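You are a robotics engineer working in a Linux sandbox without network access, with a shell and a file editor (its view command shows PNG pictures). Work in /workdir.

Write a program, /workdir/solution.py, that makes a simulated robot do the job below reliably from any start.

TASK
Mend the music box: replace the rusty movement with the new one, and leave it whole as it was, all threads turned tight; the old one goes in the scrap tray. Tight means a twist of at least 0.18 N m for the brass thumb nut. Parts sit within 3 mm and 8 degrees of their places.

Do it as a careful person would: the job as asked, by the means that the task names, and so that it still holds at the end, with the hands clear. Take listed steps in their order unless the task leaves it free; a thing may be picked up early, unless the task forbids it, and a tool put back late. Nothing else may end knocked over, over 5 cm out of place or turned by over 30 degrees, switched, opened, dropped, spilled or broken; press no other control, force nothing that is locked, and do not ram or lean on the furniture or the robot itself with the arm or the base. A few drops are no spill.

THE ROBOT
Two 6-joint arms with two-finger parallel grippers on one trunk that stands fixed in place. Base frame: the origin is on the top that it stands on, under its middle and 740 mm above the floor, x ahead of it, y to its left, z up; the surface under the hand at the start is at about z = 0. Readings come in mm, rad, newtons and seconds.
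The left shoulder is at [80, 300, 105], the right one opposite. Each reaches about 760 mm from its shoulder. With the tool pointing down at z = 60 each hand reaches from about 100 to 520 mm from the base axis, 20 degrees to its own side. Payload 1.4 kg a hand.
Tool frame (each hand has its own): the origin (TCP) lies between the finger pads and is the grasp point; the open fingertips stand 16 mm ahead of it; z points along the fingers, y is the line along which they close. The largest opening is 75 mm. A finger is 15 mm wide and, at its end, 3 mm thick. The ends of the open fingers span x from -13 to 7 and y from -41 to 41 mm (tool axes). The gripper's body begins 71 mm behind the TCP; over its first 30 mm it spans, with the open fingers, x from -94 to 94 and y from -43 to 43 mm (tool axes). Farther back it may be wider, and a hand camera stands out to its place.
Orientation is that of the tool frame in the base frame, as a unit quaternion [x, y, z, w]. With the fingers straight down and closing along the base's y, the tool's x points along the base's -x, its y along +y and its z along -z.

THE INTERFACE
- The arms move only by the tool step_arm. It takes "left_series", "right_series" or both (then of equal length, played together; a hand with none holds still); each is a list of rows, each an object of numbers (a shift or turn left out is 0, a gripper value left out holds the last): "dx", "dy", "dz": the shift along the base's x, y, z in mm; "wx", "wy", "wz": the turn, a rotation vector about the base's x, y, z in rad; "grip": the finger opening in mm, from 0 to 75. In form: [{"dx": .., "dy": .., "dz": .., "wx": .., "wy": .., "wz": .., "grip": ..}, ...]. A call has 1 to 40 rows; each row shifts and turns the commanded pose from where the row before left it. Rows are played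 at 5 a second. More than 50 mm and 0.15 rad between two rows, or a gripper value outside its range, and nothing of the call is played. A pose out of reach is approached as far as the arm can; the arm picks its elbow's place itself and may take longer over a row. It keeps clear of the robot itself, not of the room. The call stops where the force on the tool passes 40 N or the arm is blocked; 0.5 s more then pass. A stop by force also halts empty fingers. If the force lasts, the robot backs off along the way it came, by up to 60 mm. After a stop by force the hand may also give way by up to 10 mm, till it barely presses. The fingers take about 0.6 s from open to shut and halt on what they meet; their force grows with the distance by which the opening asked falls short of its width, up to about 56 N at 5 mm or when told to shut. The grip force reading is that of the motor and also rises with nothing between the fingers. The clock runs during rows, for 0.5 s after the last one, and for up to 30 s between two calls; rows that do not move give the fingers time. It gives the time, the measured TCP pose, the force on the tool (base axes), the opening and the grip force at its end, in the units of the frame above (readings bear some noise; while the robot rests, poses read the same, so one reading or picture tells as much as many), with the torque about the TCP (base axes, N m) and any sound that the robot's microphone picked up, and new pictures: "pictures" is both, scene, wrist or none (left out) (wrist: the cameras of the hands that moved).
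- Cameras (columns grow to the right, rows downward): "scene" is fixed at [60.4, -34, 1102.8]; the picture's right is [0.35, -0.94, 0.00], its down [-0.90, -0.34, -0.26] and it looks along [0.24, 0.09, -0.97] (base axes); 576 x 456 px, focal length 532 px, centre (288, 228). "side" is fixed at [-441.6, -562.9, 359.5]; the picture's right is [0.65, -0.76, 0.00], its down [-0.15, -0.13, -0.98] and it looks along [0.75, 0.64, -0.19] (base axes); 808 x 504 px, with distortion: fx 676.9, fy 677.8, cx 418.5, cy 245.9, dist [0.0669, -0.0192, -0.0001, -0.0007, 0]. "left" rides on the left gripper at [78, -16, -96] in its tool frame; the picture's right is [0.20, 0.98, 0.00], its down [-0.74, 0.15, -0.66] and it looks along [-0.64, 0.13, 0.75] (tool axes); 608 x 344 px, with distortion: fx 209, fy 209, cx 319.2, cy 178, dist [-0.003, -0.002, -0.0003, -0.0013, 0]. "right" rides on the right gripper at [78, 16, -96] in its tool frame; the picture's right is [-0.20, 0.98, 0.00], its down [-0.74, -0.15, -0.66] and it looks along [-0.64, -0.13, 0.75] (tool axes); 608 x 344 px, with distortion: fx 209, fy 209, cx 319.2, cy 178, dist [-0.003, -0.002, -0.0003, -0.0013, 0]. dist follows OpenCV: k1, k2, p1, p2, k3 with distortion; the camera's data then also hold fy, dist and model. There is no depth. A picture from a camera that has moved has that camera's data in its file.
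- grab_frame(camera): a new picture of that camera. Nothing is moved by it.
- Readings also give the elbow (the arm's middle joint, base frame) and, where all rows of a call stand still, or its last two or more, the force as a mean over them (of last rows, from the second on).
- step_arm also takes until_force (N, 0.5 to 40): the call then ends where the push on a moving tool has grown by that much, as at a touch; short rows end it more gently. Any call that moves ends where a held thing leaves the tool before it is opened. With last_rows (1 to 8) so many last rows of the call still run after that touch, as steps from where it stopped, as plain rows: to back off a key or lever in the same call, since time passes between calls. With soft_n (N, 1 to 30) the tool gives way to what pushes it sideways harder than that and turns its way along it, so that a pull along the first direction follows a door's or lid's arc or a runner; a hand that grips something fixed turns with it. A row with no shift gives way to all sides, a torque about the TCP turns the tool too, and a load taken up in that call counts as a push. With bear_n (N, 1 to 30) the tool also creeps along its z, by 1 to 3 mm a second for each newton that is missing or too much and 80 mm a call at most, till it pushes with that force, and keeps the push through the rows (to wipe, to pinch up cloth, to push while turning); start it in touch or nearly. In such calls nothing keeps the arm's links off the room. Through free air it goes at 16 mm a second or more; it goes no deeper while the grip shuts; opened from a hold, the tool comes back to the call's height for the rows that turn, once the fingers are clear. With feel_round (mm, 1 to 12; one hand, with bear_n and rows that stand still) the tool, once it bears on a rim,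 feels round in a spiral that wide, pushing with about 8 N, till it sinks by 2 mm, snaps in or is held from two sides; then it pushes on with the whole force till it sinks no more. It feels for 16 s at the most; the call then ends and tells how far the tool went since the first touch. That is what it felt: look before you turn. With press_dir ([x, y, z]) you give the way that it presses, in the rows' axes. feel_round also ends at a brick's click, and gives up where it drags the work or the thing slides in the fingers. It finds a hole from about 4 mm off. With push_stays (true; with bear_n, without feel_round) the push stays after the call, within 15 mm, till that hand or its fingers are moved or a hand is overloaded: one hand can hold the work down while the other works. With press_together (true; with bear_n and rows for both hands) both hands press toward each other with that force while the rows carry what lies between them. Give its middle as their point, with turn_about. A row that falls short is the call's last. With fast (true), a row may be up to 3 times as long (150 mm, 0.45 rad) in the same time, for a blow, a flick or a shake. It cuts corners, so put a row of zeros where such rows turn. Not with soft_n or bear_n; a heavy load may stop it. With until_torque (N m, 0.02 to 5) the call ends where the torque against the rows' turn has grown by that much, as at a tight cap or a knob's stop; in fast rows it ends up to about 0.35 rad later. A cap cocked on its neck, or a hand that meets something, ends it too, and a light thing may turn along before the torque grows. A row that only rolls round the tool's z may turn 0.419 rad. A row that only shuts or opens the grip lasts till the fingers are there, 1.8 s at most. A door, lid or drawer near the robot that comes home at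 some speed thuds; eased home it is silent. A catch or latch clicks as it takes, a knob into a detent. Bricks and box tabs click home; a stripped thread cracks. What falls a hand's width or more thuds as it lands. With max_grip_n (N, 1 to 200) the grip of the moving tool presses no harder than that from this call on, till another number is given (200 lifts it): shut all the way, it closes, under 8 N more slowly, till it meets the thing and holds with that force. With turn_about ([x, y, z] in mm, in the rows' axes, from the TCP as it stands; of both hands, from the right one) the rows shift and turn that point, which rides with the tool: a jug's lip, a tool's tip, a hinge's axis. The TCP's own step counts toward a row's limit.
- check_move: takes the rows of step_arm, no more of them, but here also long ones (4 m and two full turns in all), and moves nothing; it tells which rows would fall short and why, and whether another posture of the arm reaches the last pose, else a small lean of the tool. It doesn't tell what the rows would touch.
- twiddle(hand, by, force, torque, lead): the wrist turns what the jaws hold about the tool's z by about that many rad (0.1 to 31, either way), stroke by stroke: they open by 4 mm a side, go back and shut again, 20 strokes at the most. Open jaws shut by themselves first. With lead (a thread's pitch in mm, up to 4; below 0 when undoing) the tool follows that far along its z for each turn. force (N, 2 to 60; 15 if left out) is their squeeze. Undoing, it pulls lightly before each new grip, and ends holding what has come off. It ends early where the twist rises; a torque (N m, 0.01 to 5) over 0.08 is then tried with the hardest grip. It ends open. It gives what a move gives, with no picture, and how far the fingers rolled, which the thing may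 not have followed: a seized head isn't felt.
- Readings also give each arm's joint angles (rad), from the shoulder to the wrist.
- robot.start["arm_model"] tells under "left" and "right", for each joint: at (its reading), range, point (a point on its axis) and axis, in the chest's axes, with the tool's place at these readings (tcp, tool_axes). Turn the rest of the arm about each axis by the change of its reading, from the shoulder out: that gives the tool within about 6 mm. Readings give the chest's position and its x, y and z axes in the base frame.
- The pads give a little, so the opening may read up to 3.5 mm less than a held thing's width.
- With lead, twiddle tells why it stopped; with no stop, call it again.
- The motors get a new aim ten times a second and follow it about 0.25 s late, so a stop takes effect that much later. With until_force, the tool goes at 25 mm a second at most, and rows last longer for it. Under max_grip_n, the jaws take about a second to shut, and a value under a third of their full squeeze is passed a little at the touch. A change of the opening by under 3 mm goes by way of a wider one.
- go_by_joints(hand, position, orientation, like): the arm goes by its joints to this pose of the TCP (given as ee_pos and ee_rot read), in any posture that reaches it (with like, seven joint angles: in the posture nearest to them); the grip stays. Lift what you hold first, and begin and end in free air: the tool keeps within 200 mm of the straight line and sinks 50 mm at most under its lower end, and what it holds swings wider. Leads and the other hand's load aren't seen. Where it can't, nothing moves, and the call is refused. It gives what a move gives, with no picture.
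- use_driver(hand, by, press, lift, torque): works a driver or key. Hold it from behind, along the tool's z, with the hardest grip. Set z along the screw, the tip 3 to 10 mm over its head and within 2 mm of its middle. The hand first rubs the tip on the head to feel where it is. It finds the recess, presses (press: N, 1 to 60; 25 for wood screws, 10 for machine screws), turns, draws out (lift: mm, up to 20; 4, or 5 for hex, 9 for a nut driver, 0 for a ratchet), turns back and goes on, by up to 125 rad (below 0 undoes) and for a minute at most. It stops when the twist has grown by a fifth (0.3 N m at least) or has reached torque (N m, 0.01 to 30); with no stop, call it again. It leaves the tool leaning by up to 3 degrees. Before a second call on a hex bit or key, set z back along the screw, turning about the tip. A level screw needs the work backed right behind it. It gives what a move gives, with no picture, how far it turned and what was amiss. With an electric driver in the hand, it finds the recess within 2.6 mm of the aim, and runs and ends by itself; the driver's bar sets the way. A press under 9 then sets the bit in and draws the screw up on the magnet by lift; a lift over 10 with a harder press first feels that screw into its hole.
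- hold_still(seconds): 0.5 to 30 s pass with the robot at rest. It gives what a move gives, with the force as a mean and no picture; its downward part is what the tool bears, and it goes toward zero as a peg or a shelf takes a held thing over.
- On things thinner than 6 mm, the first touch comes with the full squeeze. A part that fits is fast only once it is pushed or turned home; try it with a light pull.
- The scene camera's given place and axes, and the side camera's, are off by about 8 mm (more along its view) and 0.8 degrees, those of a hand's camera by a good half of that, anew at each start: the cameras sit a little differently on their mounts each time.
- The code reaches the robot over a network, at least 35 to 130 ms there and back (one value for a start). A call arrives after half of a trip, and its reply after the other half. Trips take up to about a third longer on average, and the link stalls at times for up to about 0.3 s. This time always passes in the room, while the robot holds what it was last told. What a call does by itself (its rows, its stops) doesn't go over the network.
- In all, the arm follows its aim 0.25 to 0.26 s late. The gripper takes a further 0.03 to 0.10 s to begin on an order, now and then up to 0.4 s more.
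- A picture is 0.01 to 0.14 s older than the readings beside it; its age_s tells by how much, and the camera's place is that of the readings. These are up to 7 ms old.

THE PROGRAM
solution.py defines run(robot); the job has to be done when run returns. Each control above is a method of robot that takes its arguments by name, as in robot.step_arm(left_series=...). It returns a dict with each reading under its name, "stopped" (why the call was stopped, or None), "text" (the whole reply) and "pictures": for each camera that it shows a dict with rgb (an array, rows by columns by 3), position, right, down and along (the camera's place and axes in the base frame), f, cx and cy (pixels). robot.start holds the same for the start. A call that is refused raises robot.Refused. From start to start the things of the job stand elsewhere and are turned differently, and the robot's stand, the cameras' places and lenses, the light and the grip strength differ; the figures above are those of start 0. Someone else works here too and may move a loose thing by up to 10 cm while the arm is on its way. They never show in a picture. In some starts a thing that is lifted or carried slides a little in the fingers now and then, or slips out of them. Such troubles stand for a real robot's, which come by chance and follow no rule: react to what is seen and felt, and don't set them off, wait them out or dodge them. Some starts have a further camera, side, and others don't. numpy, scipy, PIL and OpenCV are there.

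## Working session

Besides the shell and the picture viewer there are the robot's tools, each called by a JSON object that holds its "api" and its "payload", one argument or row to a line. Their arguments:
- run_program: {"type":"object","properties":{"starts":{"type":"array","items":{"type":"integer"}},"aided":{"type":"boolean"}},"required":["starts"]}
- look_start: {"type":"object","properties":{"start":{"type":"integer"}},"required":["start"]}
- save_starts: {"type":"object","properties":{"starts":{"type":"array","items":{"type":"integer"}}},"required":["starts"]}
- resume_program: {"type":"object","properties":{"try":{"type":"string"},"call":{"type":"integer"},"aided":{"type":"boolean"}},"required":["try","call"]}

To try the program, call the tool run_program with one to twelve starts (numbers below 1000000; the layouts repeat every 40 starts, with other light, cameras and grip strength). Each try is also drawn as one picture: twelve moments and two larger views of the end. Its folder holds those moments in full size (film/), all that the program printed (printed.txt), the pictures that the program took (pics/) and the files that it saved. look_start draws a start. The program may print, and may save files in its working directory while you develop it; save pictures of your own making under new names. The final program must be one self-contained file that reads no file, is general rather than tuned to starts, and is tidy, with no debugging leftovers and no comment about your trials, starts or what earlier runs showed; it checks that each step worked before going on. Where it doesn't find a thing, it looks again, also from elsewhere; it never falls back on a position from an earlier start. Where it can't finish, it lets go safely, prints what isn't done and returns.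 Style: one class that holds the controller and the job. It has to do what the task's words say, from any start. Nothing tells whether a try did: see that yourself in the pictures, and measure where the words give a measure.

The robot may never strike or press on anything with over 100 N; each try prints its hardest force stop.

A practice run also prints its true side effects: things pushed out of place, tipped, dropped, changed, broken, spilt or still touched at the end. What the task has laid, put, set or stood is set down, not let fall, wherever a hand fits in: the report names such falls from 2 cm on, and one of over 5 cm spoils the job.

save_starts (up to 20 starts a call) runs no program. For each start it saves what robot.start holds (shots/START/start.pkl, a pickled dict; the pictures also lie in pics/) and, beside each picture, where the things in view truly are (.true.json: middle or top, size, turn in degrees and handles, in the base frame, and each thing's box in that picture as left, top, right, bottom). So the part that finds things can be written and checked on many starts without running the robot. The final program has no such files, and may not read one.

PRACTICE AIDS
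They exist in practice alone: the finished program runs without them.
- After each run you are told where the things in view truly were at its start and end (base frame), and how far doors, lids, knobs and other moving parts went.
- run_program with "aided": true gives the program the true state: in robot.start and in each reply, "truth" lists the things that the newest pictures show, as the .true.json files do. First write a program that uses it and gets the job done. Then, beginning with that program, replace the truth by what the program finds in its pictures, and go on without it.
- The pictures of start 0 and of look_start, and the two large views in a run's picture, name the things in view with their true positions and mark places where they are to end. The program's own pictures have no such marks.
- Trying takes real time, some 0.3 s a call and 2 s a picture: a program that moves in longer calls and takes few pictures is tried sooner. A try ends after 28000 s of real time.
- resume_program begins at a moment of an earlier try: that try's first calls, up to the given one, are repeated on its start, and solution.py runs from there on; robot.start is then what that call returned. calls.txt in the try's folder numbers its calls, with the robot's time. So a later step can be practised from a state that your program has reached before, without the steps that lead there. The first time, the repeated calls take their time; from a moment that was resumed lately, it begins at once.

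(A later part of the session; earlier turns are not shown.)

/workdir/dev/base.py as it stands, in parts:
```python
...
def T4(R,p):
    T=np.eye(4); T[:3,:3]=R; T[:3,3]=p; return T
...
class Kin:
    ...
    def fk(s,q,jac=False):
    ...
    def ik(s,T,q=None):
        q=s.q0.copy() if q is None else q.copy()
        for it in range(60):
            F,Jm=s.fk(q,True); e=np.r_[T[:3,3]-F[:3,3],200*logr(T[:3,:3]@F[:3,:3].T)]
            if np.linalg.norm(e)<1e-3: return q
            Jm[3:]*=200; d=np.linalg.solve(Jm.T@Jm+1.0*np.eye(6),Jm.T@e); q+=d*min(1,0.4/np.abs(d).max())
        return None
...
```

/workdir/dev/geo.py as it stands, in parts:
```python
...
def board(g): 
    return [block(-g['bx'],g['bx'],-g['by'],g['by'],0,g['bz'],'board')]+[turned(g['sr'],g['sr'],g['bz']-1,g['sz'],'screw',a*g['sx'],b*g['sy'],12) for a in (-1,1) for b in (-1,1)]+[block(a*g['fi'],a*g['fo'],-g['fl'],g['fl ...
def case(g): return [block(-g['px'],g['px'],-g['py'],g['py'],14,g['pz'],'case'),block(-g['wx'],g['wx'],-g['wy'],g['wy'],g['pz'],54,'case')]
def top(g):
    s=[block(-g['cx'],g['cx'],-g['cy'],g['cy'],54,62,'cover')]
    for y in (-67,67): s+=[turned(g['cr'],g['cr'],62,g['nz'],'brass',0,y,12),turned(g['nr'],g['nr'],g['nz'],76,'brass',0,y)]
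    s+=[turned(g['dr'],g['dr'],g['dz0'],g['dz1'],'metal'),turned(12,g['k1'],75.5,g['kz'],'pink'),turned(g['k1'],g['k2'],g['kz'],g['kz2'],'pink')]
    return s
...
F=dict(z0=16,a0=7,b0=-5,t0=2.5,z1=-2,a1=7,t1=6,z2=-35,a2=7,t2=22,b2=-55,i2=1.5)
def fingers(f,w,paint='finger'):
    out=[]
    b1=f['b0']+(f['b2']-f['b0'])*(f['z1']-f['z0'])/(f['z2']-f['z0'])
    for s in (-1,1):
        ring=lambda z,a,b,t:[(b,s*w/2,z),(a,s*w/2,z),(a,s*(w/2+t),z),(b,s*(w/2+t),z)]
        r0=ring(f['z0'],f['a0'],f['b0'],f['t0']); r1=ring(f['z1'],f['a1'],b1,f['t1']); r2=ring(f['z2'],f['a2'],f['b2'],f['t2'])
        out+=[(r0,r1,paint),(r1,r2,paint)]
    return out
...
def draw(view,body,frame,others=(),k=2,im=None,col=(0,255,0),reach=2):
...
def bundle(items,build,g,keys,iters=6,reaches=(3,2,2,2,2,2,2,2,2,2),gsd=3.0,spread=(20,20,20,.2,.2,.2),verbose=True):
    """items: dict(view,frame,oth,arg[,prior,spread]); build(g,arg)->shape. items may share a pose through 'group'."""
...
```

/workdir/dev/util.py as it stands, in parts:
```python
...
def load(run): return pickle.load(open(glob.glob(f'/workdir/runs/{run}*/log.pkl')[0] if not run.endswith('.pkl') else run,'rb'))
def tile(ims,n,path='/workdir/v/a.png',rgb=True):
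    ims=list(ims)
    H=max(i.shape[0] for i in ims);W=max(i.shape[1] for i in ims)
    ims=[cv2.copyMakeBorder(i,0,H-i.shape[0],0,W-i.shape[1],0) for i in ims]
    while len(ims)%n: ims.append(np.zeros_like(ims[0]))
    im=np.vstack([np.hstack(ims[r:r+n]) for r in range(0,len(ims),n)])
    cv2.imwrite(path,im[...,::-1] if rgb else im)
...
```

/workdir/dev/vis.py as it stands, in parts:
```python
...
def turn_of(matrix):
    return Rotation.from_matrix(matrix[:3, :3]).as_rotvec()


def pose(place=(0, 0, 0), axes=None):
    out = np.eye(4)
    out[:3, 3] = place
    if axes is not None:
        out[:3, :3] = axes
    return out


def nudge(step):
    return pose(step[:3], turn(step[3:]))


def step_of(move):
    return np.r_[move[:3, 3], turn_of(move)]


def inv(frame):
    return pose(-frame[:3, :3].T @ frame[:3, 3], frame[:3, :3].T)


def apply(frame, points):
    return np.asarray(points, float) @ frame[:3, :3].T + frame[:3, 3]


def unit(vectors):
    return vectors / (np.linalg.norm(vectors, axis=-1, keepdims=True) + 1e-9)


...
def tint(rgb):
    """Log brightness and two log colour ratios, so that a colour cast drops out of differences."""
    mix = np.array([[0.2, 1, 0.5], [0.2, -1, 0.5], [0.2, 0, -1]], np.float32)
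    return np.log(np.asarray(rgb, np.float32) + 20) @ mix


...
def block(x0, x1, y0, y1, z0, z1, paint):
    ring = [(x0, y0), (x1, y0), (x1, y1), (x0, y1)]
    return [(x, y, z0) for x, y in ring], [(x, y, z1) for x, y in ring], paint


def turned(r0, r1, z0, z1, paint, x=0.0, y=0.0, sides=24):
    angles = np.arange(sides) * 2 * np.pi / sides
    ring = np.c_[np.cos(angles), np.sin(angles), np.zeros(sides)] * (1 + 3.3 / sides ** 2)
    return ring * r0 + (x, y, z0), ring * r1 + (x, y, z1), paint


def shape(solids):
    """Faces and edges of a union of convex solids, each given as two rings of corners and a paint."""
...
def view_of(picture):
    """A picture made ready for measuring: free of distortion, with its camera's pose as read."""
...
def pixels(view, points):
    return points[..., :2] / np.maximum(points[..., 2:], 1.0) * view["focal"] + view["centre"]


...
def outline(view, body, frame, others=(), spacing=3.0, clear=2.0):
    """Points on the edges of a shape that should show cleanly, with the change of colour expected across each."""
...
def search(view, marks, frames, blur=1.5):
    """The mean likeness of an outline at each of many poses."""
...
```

View /workdir/v/a.png

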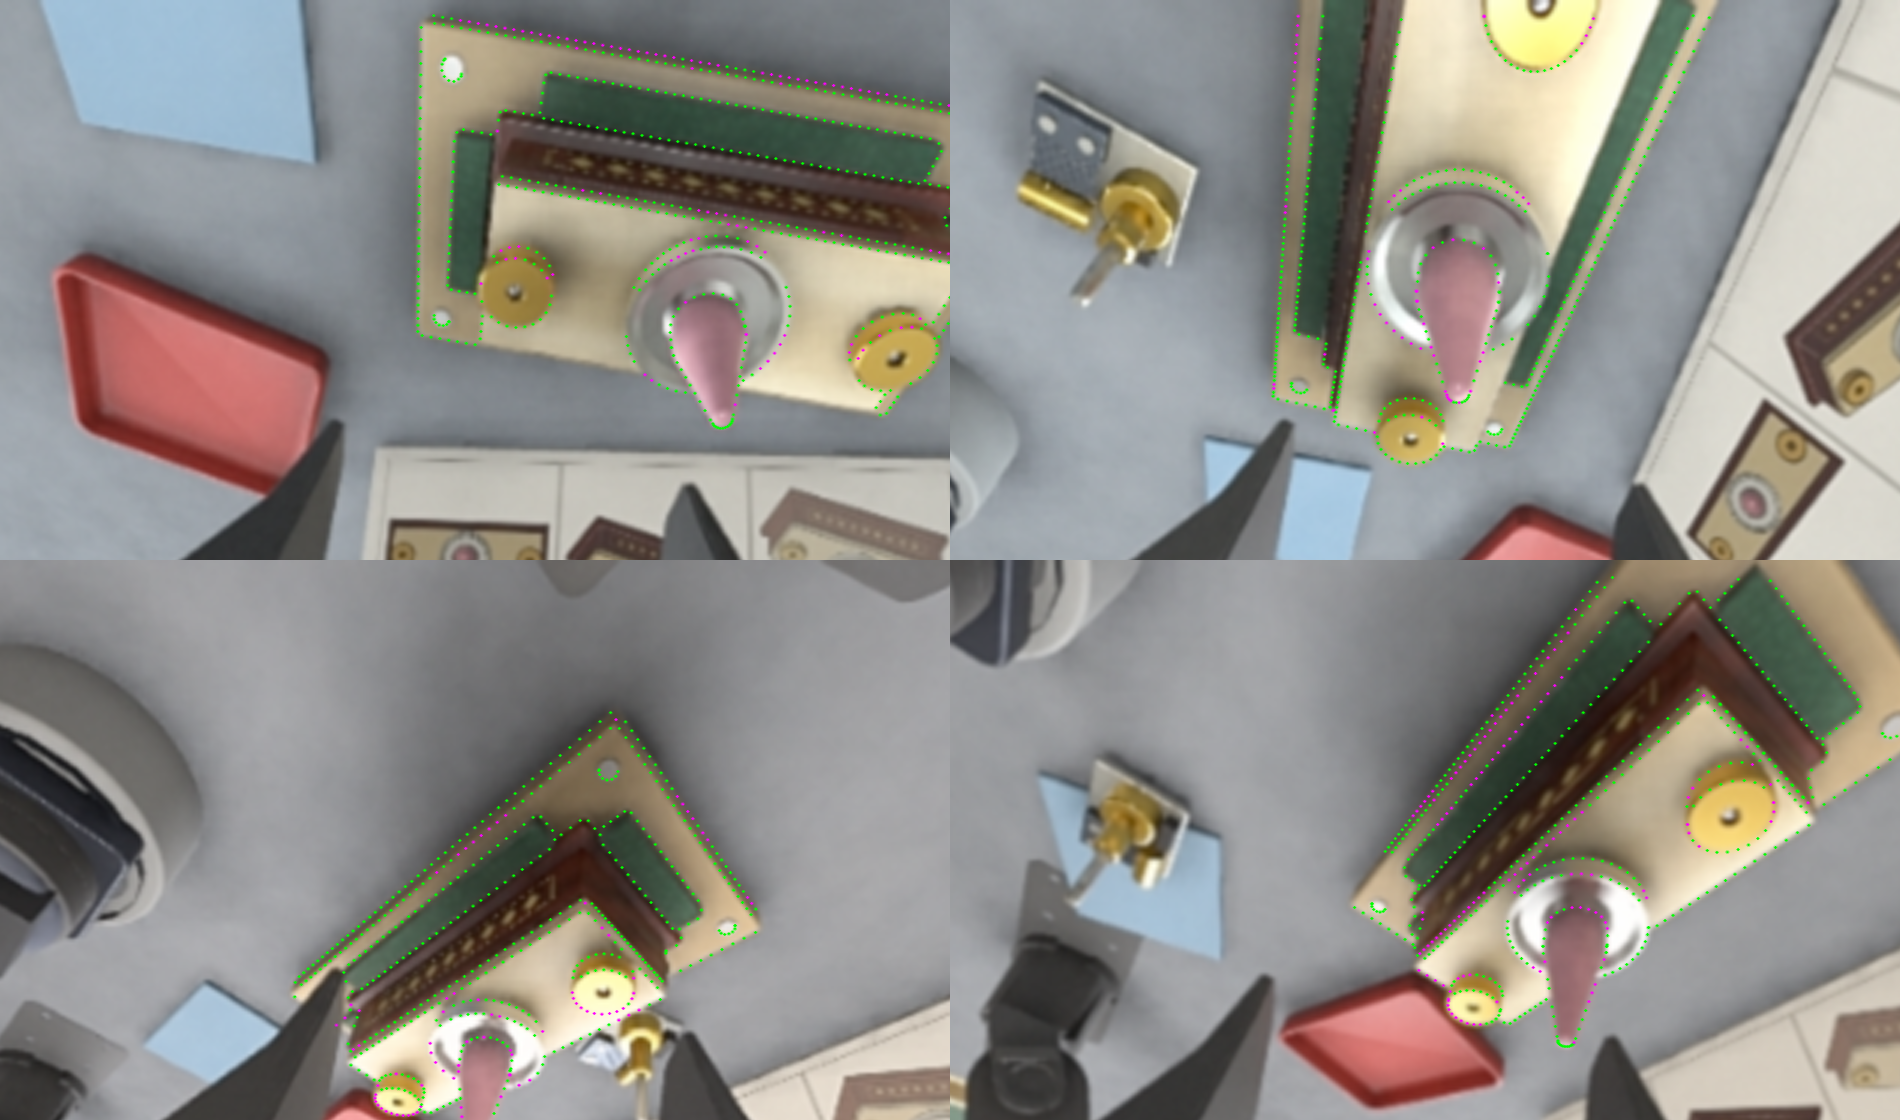

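```bash
cd /workdir; cat > /tmp/t.py <<'EOF'
import sys; sys.path.insert(0,'/workdir/dev')
from util import *
from geo import *
import geo
out=pickle.load(open('/workdir/dev/views.pkl','rb')); g=pickle.load(open('/workdir/dev/g.pkl','rb'))
for o in out: o['view']=view_of(o['res']['pictures'][o['h']])
g.update(b0=0,ny=67,nt=76,cz=54,ct=62,bz=14,sz=14.6)
def build(g,a):
    s=board(g)+case(g)+top(g)
    s[0]=block(-g['bx'],g['bx'],-g['by'],g['by'],g['b0'],g['bz'],'board')
    s[11]=block(-g['cx'],g['cx'],-g['cy'],g['cy'],g['cz'],g['ct'],'cover')
    s[10]=block(-g['wx'],g['wx'],-g['wy'],g['wy'],g['pz'],g['cz'],'case')
    s[13]=turned(g['nr'],g['nr'],g['nz'],g['nt'],'brass',0,-67); s[15]=turned(g['nr'],g['nr'],g['nz'],g['nt'],'brass',0,67)
    return shape(s)
keys=[k for k in g if k not in ('ny','ct','cr')]
g=bundle(out,build,g,keys,iters=10,verbose=False)
for o in out: del o['view']
pickle.dump(out,open('/workdir/dev/views.pkl','wb')); pickle.dump(g,open('/workdir/dev/g2.pkl','wb'))
EOF
python3 /tmp/t.py; cat > /tmp/k.py <<'EOF'
import sys; sys.path.insert(0,'/workdir/dev')
from util import *
from geo import *
from scipy.optimize import least_squares
out=pickle.load(open('/workdir/dev/views.pkl','rb'))
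for run in ('004_start38','004_start19','004_start7','004_start2'):
  st=pickle.load(open('/workdir/shots/%s/start.pkl'%run.split('start')[1],'rb')); L=load(run)
  for h in ('left','right'):
    os_=[o for o in out if o['run']==run and o['h']==h]
    if not os_: continue
    k=Kin(st,h); D=[]
    for o in os_:
        res=o['res']; tool=pose(res[h+'_ee_pos'],Rot.from_quat(res[h+'_ee_rot']).as_matrix())
        p=res['pictures'][h]; camr=pose(p['position'],Rot.from_matrix(np.array([p['right'],p['down'],p['along']]).T).as_matrix())
        q=np.array(res[h+'_joint angles'])[J]
        l=[l for l in L if l[4]['t']==res['t']][0]; qc=k.ik(T4(l[3],l[2]),q)
        D.append((q,tool,inv(tool)@camr,o['W']@inv(o['frame']),qc-q,camr))
    if h=='left' and run.endswith('38'):
        print('fk vs read',np.array([step_of(inv(k.fk(d[0]))@d[1])*[1,1,1,57,57,57] for d in D]).std(0))
        print('mount',np.array([step_of(d[2])*[1,1,1,57,57,57] for d in D]).mean(0),np.array([step_of(d[2])*[1,1,1,57,57,57] for d in D]).std(0))
    mount=D[0][2]
    def grav(q):
        T,Jm=k.fk(q,True); return Jm[2]/300
    def res(x,mode):
        r=[]
        for q,tool,m,cam,lag,camr in D:
            dq=x[:6].copy()
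            if mode>=1: dq=dq+x[12:18]*grav(q)
            if mode>=2: dq=dq+x[18:24]*np.tanh(lag/0.002)
            T=k.fk(q+dq)@inv(k.fk(q))@camr@nudge(x[6:12])
            P=np.array(os_[0]['W'][:3,3])+[0,0,50]
            E=T@inv(cam); r.append(np.r_[apply(E,P)-P,turn_of(E)*200])
        return np.array(r)
    for mode in (0,1,2):
        sd=np.r_[[.04]*6,4,4,4,.008,.008,.008,[.02]*6,[.01]*6]
        s=least_squares(lambda x:np.r_[res(x,mode).ravel()/0.7,x/sd],np.zeros(24),x_scale=sd); r=res(s.x,mode)
        print(run,h,mode,'rms mm',r[:,:3].std(0),'deg',r[:,3:].std(0)/200*57,'dq',s.x[:6]*57,'cam',s.x[6:9],s.x[9:12]*57,*([s.x[12:18]*57] if mode==1 else [s.x[18:]*57] if mode==2 else []))
    print('   lag mrad',np.array([d[4] for d in D]).mean(0)*1000,np.array([d[4] for d in D]).std(0)*1000)
EOF
python3 /tmp/k.py
```

```text
bx=59.66(0.06), by=114.61(0.10), bz=13.74(0.10), sx=48.01(0.07), sy=103.02(0.10), sr=3.59(0.06), sz=15.85(0.18), fo=51.59(0.05), fi=39.87(0.06), fl=69.59(0.09), fz=22.79(0.13), eo=99.71(0.09), ei=85.77(0.09), el=29.53(0.07), px=38.11(0.08), py=84.23(0.11), pz=21.42(0.25), wx=31.58(0.10), wy=79.20(0.07), cx=29.13(0.04), cy=79.21(0.06), nr=12.60(0.04), nz=66.71(0.12), dr=27.16(0.05), dz0=66.91(0.15), dz1=75.46(0.12), k1=12.09(0.09), kz=85.60(0.59), k2=2.74(0.10), kz2=129.67(0.20), b0=0.95(0.19), nt=75.74(0.09), cz=54.37(0.08)
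fk vs read [0.23 0.23 0.22 0.05 0.06 0.05]
mount [ 78.15 -15.99 -95.92 -34.08 -27.86  74.34] [0.21 0.19 0.17 0.05 0.08 0.04]
004_start38 left 0 rms mm [0.52 0.22 0.94] deg [0.13 0.11 0.16] dq [ 0.27 -1.1   1.35 -0.95 -0.13  2.56] cam [-0.62  1.35 -5.92] [-0.52 -0.3  -0.36]
004_start38 left 1 rms mm [0.46 0.3  0.58] deg [0.13 0.09 0.16] dq [ 0.34 -1.82  1.72 -0.65 -0.09  2.62] cam [-0.49  0.45 -4.55] [-0.28 -0.27 -0.35] [-0.   -1.05  0.94 -0.82 -1.25  0.05]
004_start38 left 2 rms mm [0.47 0.36 0.53] deg [0.14 0.07 0.13] dq [ 0.26 -1.47  1.49 -0.49 -0.11  2.56] cam [-0.63 -0.19 -4.23] [-0.31 -0.29 -0.35] [-0.09  0.02 -0.05 -0.01 -0.06 -0.  ]
   lag mrad [-0.42 -0.43 -0.83  3.22  0.24  0.16] [4.62 6.36 8.37 5.14 6.72 6.88]
004_start19 left 0 rms mm [0.53 0.87 0.68] deg [0.16 0.1  0.13] dq [-0.63  0.79 -0.06  0.93 -0.41 -3.7 ] cam [-1.26  1.25 -3.56] [-0.55 -0.14  0.13]
004_start19 left 1 rms mm [0.52 0.83 0.71] deg [0.14 0.12 0.12] dq [-0.63  0.5  -0.15  1.02 -0.39 -3.7 ] cam [-1.29  1.09 -3.05] [-0.5  -0.14  0.12] [ 0.   -0.37 -0.01 -0.36 -0.06 -0.35]
004_start19 left 2 rms mm [0.54 0.78 0.7 ] deg [0.13 0.12 0.12] dq [-0.6   0.49 -0.05  0.89 -0.4  -3.68] cam [-1.22  1.44 -3.57] [-0.52 -0.14  0.12] [-0.02  0.01  0.02  0.05  0.02 -0.04]
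   lag mrad [ 1.31  0.33  1.65 -0.93 -0.95  0.8 ] [4.7  7.9  9.5  6.76 4.19 7.14]
004_start19 right 0 rms mm [0.67 0.75 1.2 ] deg [0.15 0.23 0.13] dq [ 1.27 -0.79  1.92 -3.16 -0.18  1.45] cam [ 1.81  1.32 -6.23] [-0.22 -0.03  0.01]
004_start19 right 1 rms mm [0.71 0.81 0.59] deg [0.15 0.18 0.13] dq [ 1.36 -2.74  3.16 -3.32 -0.11  1.52] cam [ 1.84  1.37 -5.5 ] [-0.03 -0.08 -0.04] [-0.   -1.57  1.22 -1.03 -0.83  0.1 ]
004_start19 right 2 rms mm [0.57 0.75 0.57] deg [0.15 0.18 0.11] dq [ 1.42 -2.69  3.28 -3.62 -0.11  1.55] cam [ 1.65  2.03 -6.4 ] [ 0.09 -0.12 -0.07] [-0.05  0.01 -0.05 -0.06  0.08  0.03]
   lag mrad [ 2.9  -2.42  4.6  -1.16  0.9   2.9 ] [ 3.1   9.47 12.51  9.21  5.55  5.13]
004_start7 left 0 rms mm [0.86 1.81 1.18] deg [0.19 0.1  0.16] dq [-0.64  2.19 -1.14  2.31  1.6  -1.13] cam [-2.29  3.37  0.77] [-0.64  0.02  0.16]
004_start7 left 1 rms mm [0.84 1.83 0.8 ] deg [0.23 0.06 0.15] dq [-0.66  3.1  -2.61  2.8   1.58 -1.14] cam [-2.16  1.91  1.81] [-0.67  0.01  0.15] [-0.    0.75 -1.02  0.33 -0.33 -0.18]
004_start7 left 2 rms mm [0.67 1.64 0.76] deg [0.22 0.07 0.12] dq [-0.65  3.29 -3.2   3.2   1.6  -1.15] cam [-2.07  0.69  2.79] [-0.75 -0.02  0.13] [-0.14  0.02  0.04  0.02 -0.09 -0.11]
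   lag mrad [ 0.35 -1.68 -1.53 -1.37 -1.27  0.87] [ 3.85 10.75  9.18  5.76  3.92  9.16]
004_start7 right 0 rms mm [1.02 1.62 0.86] deg [0.22 0.12 0.14] dq [-0.79  0.44  0.46  1.57 -0.02  2.28] cam [ 0.11 -1.44  7.71] [0.24 0.16 0.36]
004_start7 right 1 rms mm [1.01 1.52 0.78] deg [0.23 0.13 0.13] dq [-0.79  0.97  0.26  1.41  0.02  2.28] cam [ 0.07 -0.37  6.4 ] [-0.01  0.25  0.43] [-0.    0.32 -0.55  0.47  1.45 -1.11]
004_start7 right 2 rms mm [0.92 1.17 0.53] deg [0.2 0.1 0.1] dq [-0.79  0.24  1.8   0.78  0.03  2.26] cam [0.12 1.28 4.54] [0.1  0.25 0.41] [-0.19 -0.12 -0.02 -0.06 -0.   -0.08]
   lag mrad [-1.23  0.61  0.94 -2.86 -1.51 -2.17] [3.64 9.51 8.92 5.16 4.91 5.83]
004_start2 left 0 rms mm [0.52 0.61 1.12] deg [0.18 0.08 0.16] dq [ 0.07 -0.07  0.8  -0.24  0.45  2.4 ] cam [ 2.5   1.2  -7.93] [-0.73  0.27  0.04]
004_start2 left 1 rms mm [0.52 0.54 0.76] deg [0.17 0.11 0.14] dq [ 0.1  -1.15  1.27 -0.1   0.5   2.44] cam [ 2.43  0.7  -6.27] [-0.43  0.29  0.05] [ 0.   -0.92  0.72 -1.14 -0.9  -0.56]
004_start2 left 2 rms mm [0.34 0.48 0.75] deg [0.18 0.11 0.11] dq [ 0.15 -1.11  1.09  0.06  0.52  2.48] cam [ 2.59  0.22 -5.84] [-0.43  0.28  0.03] [-0.1  -0.03 -0.   -0.02 -0.1  -0.05]
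   lag mrad [ 0.86  2.86 -2.78  0.7  -1.19  0.57] [3.98 7.38 7.93 7.25 5.02 6.47]
004_start2 right 0 rms mm [0.78 0.7  1.16] deg [0.17 0.14 0.17] dq [ 1.34 -0.58  1.78 -1.96  0.23  0.45] cam [-0.07  0.34 -8.64] [-0.28 -0.15 -0.1 ]
004_start2 right 1 rms mm [0.74 0.7  1.09] deg [0.17 0.11 0.17] dq [ 1.38 -1.17  2.26 -1.8   0.25  0.48] cam [-0.25 -0.34 -7.92] [-0.15 -0.17 -0.11] [ 0.   -0.56  0.79 -0.37 -1.   -0.36]
004_start2 right 2 rms mm [0.52 0.72 1.05] deg [0.16 0.09 0.11] dq [ 1.47 -1.43  2.32 -1.67  0.29  0.52] cam [-0.3  -0.32 -7.25] [-0.16 -0.14 -0.09] [-0.16  0.04 -0.01 -0.02 -0.07  0.  ]
   lag mrad [ 1.29  1.97 -5.69  1.5  -1.45  4.18] [2.47 7.93 7.48 5.55 6.39 5.7 ]
```

```bash
cd /workdir; cat > /tmp/f.py <<'EOF'
import sys; sys.path.insert(0,'/workdir/dev')
from util import *
from geo import *
def mount(h):
    s=1 if h=='left' else -1
    al=unit(np.array([-78,16*s,96-4.0])); 
    R=Rotation.from_rotvec(np.array([-34.08,-27.86,74.34])/57).as_matrix()
    if s<0: M=np.diag([1,-1,1]); R=M@R@np.diag([-1,1,1])
    return pose([78.15,-16*s,-95.92],R)
print(mount('left'),mount('right'))
def build(f,a):
    h,w=a; M=inv(mount(h))
    return shape([(apply(M,lo),apply(M,up),p) for lo,up,p in fingers(f,w+f['dw'])])
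def hm(h,w): return [(shape([block(-110,14,-w/2-40,w/2+40,-75,-30,'mask')]),inv(mount(h)))]
items=[]; sp=(3,3,4,.008,.008,.008); ms=[]
F['dw']=0
for s in range(40):
    st=pickle.load(open(f'/workdir/shots/{s}/start.pkl','rb'))
    for h in ('left','right'):
        v=view_of(st['pictures'][h]); tool=pose(st[h+'_ee_pos'],Rot.from_quat(st[h+'_ee_rot']).as_matrix())
        ms.append(step_of(inv(mount(h))@inv(tool)@v['frame']))
        del v['tint']; 
        if s in (38,19,7,2): continue
        items.append(dict(view=v,frame=np.eye(4),prior=np.eye(4),spread=sp,oth=hm(h,75),arg=(h,75),group=(s,h)))
print('mount dev',np.mean(ms[::2],0),np.mean(ms[1::2],0),np.mean(ms,0)[3:]*1000)
for run in ('004_start38','004_start19','004_start7','004_start2'):
    for tag,h,cp,cR,res in load(run):
        if tag=='fing':
            w=res[h+'_grip_width']; items.append(dict(view=view_of(res['pictures'][h]),frame=np.eye(4),prior=np.eye(4),spread=sp,oth=hm(h,w),arg=(h,w),group=(run,h)))
done={}
for I in items:
    if I['group'] not in done:
        v=I['view']; v['tint']=tint(v['rgb']); B=build(F,I['arg']); m=outline(v,B,np.eye(4),I['oth'],spacing=5)
        a=np.arange(-9,9.1,1.0); fr=np.array([pose((x,y,z)) for x in a for y in a for z in (-8,-4,0,4,8)])
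        done[I['group']]=fr[search(v,m,fr).argmax()]; del v['tint'],v[1.5]
    I['frame']=done[I['group']].copy()
f=bundle(items,build,F,[k for k in F if k not in('i2','z2')],iters=20,reaches=(6,6,5,4,4,3,3,2),verbose=False)
S=np.array([step_of(I['frame']) for I in items[:72]]); print(S.mean(0),S.std(0)[:3],S.std(0)[3:]*57,np.abs(S).max(0))
tile([draw(I['view'],build(f,I['arg']),I['frame'],I['oth'],k=3)[330:850,470:1400] for I in (items[0],items[7],items[74],items[79])],2)
pickle.dump(f,open('/workdir/dev/f.pkl','wb'))
EOF
python3 /tmp/f.py
```

```text
[[  0.2   -0.74  -0.64  78.15]
 [  0.98   0.15   0.13 -16.  ]
 [  0.    -0.66   0.75 -95.92]
 [  0.     0.     0.     1.  ]] [[ -0.2   -0.74  -0.64  78.15]
 [  0.98  -0.15  -0.13  16.  ]
 [ -0.    -0.66   0.75 -95.92]
 [  0.     0.     0.     1.  ]]
mount dev [-0.24 -0.08 -0.08 -0.    0.    0.  ] [ 0.3   0.69 -1.17 -0.   -0.   -0.  ] [-1.07 -0.21  0.  ]
z0=15.72(0.44), a0=5.80(0.40), b0=-5.21(0.44), t0=2.69(0.06), z1=-11.58(0.48), a1=6.14(0.40), t1=7.29(0.10), a2=6.50(0.53), t2=16.61(0.45), b2=-51.15(1.07), dw=0.18(0.12)
[-0.19  0.12 -0.34 -0.   -0.   -0.  ] [2.82 2.4  5.19] [0.13 0.15 0.19] [ 6.31  5.56 12.22  0.01  0.01  0.01]
```

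View /workdir/v/a.png

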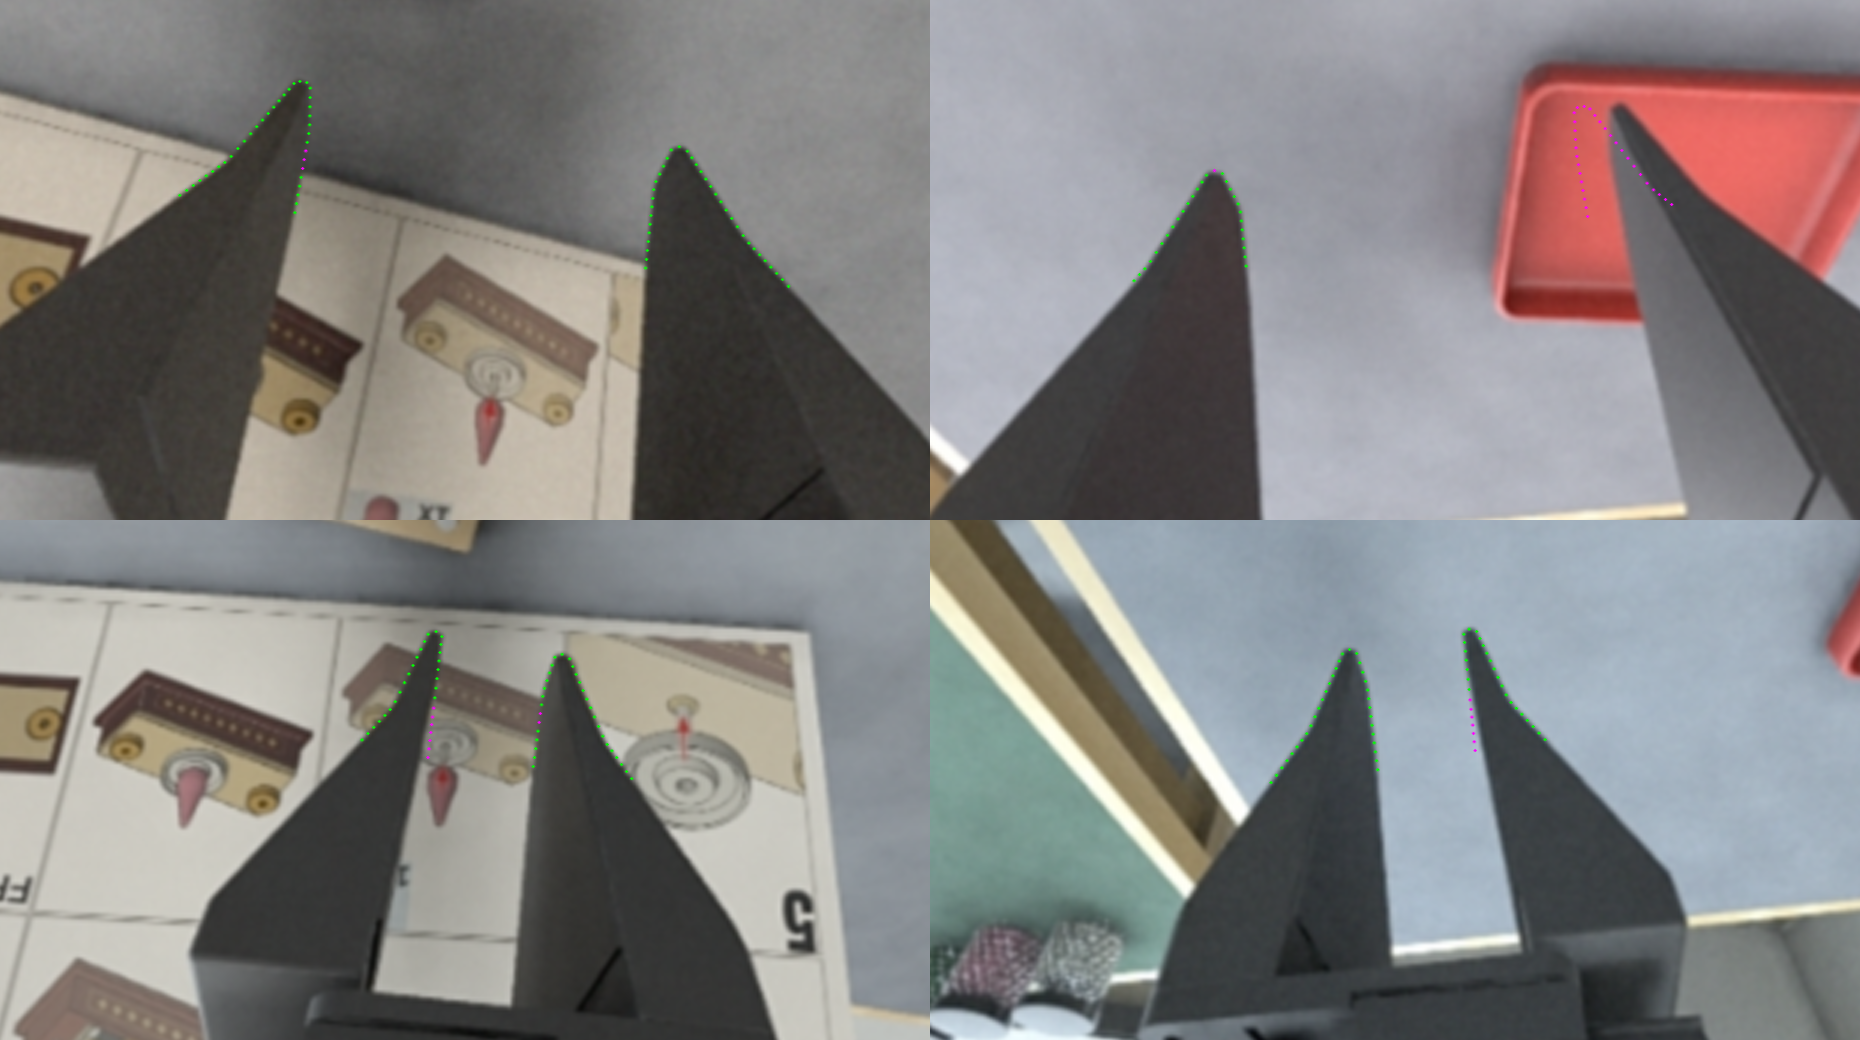

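```bash
cd /workdir; python3 - <<'EOF'
s=open('/tmp/f.py').read()
s=s.replace("def build(f,a):","""F=dict(z0=15.7,a0=5.8,b0=-5.2,t0=2.7,z1=-11.6,a1=6.1,b1=-30,t1=7.3,z2=-48,a2=6.5,t2=22,b2=-62,i2=1.5,i3=1.0)
def fingers(f,w,paint='finger'):
    out=[]
    for s in (-1,1):
        ring=lambda z,a,b,t,i=0:[(b,s*(w/2+i),z),(a,s*(w/2+i),z),(a,s*(w/2+t),z),(b,s*(w/2+t),z)]
        r0=ring(f['z0'],f['a0'],f['b0'],f['t0']); r1=ring(f['z1'],f['a1'],f['b1'],f['t1']); r2=ring(f['z2'],f['a2'],f['b2'],f['t2'],f['i2'])
        out+=[(r0,r1,paint),(r1,r2,paint)]
    return out
def build(f,a):""")
s=s.replace("-75,-30,'mask'","-75,-44,'mask'").replace("for z in (-8,-4,0,4,8)","for z in range(-16,17,2)").replace("np.arange(-9,9.1,1.0)","np.arange(-9,9.1,1.5)").replace("('i2','z2')","('i3','z2')")
s=s.replace("[330:850,470:1400]","[380:850,470:1400]")
open('/tmp/f.py','w').write(s)
EOF
python3 /tmp/f.py | tail -2
```

```text
z0=16.19(0.44), a0=5.55(0.40), b0=-6.44(0.42), t0=2.64(0.06), z1=-11.68(0.45), a1=6.18(0.39), b1=-28.56(0.46), t1=7.11(0.08), a2=6.56(0.42), t2=21.79(0.26), b2=-61.57(2.94), i2=10.10(2.43), dw=0.61(0.10)
[-0.11  0.12 -0.37 -0.   -0.   -0.  ] [2.81 2.5  5.43] [0.17 0.15 0.21] [ 6.37  5.53 13.36  0.01  0.01  0.01]
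```

View /workdir/v/a.png

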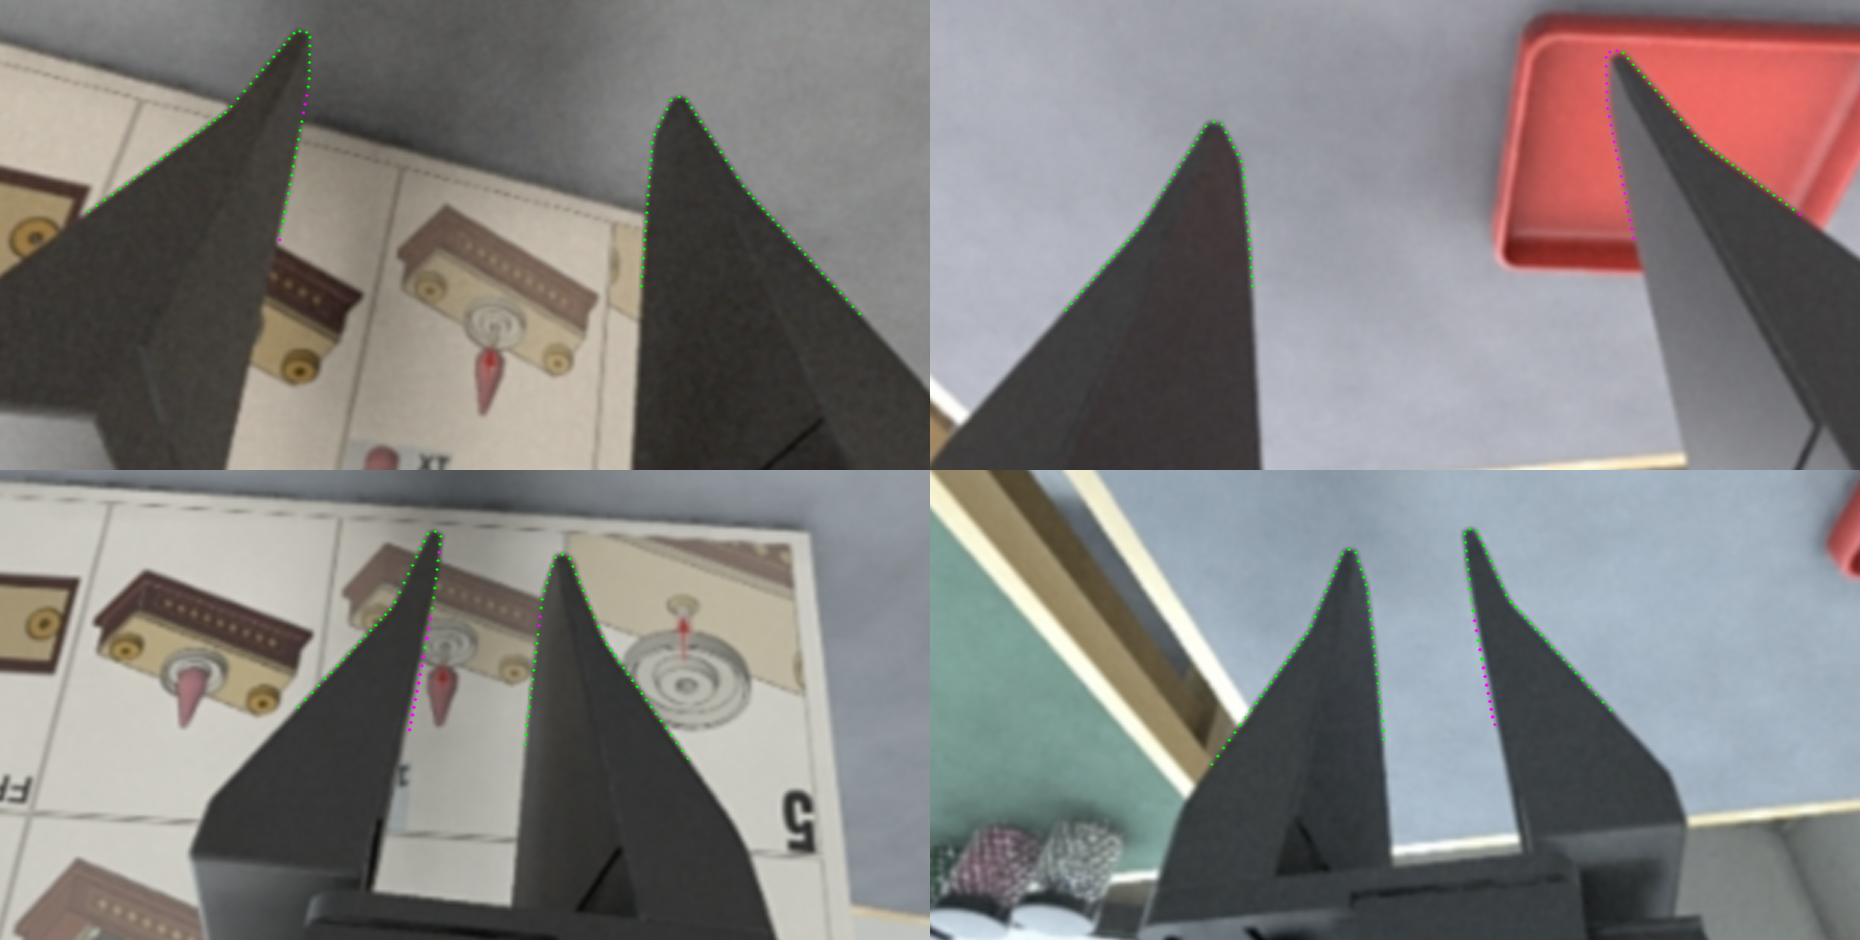

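```bash
cd /workdir; df -h . | tail -1; python3 - <<'EOF'
s=open('/tmp/f.py').read()
s=s.replace("i3=1.0","i1=0.8").replace("f['b1'],f['t1'])","f['b1'],f['t1'],f['i1'])").replace("('i3','z2')","('i2','b2','z2')").replace("i2=1.5","i2=3")
open('/tmp/f.py','w').write(s)
EOF
python3 /tmp/f.py | tail -2; cat > /tmp/r.py <<'EOF'
import sys; sys.path.insert(0,'/workdir/dev')
from util import *
from geo import *
ims=[]
for s in (13,20,31,33,9,3):
    st=pickle.load(open(f'/workdir/shots/{s}/start.pkl','rb')); v=view_of(st['pictures']['scene'])
    k=2.2; ys=np.arange(650,-650,-k); xs=np.arange(750,-200,-k); Y,X_=np.meshgrid(ys,xs)
    im=cv2.remap(v['rgb'],pixels(v,apply(inv(v['frame']),np.dstack([X_,Y,0*X_]))).astype(np.float32),None,1).astype(np.uint8)
    for y in range(-600,700,100):
        for x in range(-100,800,100): cv2.circle(im,(int((650-y)/k),int((750-x)/k)),2 if x and y else 3,(255,255,0) if x and y else (255,0,0),-1)
    ims.append(im)
tile(ims,3)
EOF
python3 /tmp/r.py
```

```text
/dev/vda        252G  1.9G   80G   3% /
z0=15.34(0.45), a0=6.00(0.40), b0=-5.76(0.43), t0=2.75(0.06), z1=-11.63(0.45), a1=6.09(0.39), b1=-30.20(0.47), t1=7.49(0.10), a2=6.32(0.42), t2=22.38(0.27), i1=0.78(0.07), dw=-0.06(0.13)
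[-0.11  0.1  -0.38 -0.   -0.   -0.  ] [2.81 2.51 5.42] [0.16 0.15 0.23] [ 6.48  5.6  13.4   0.01  0.01  0.01]
```

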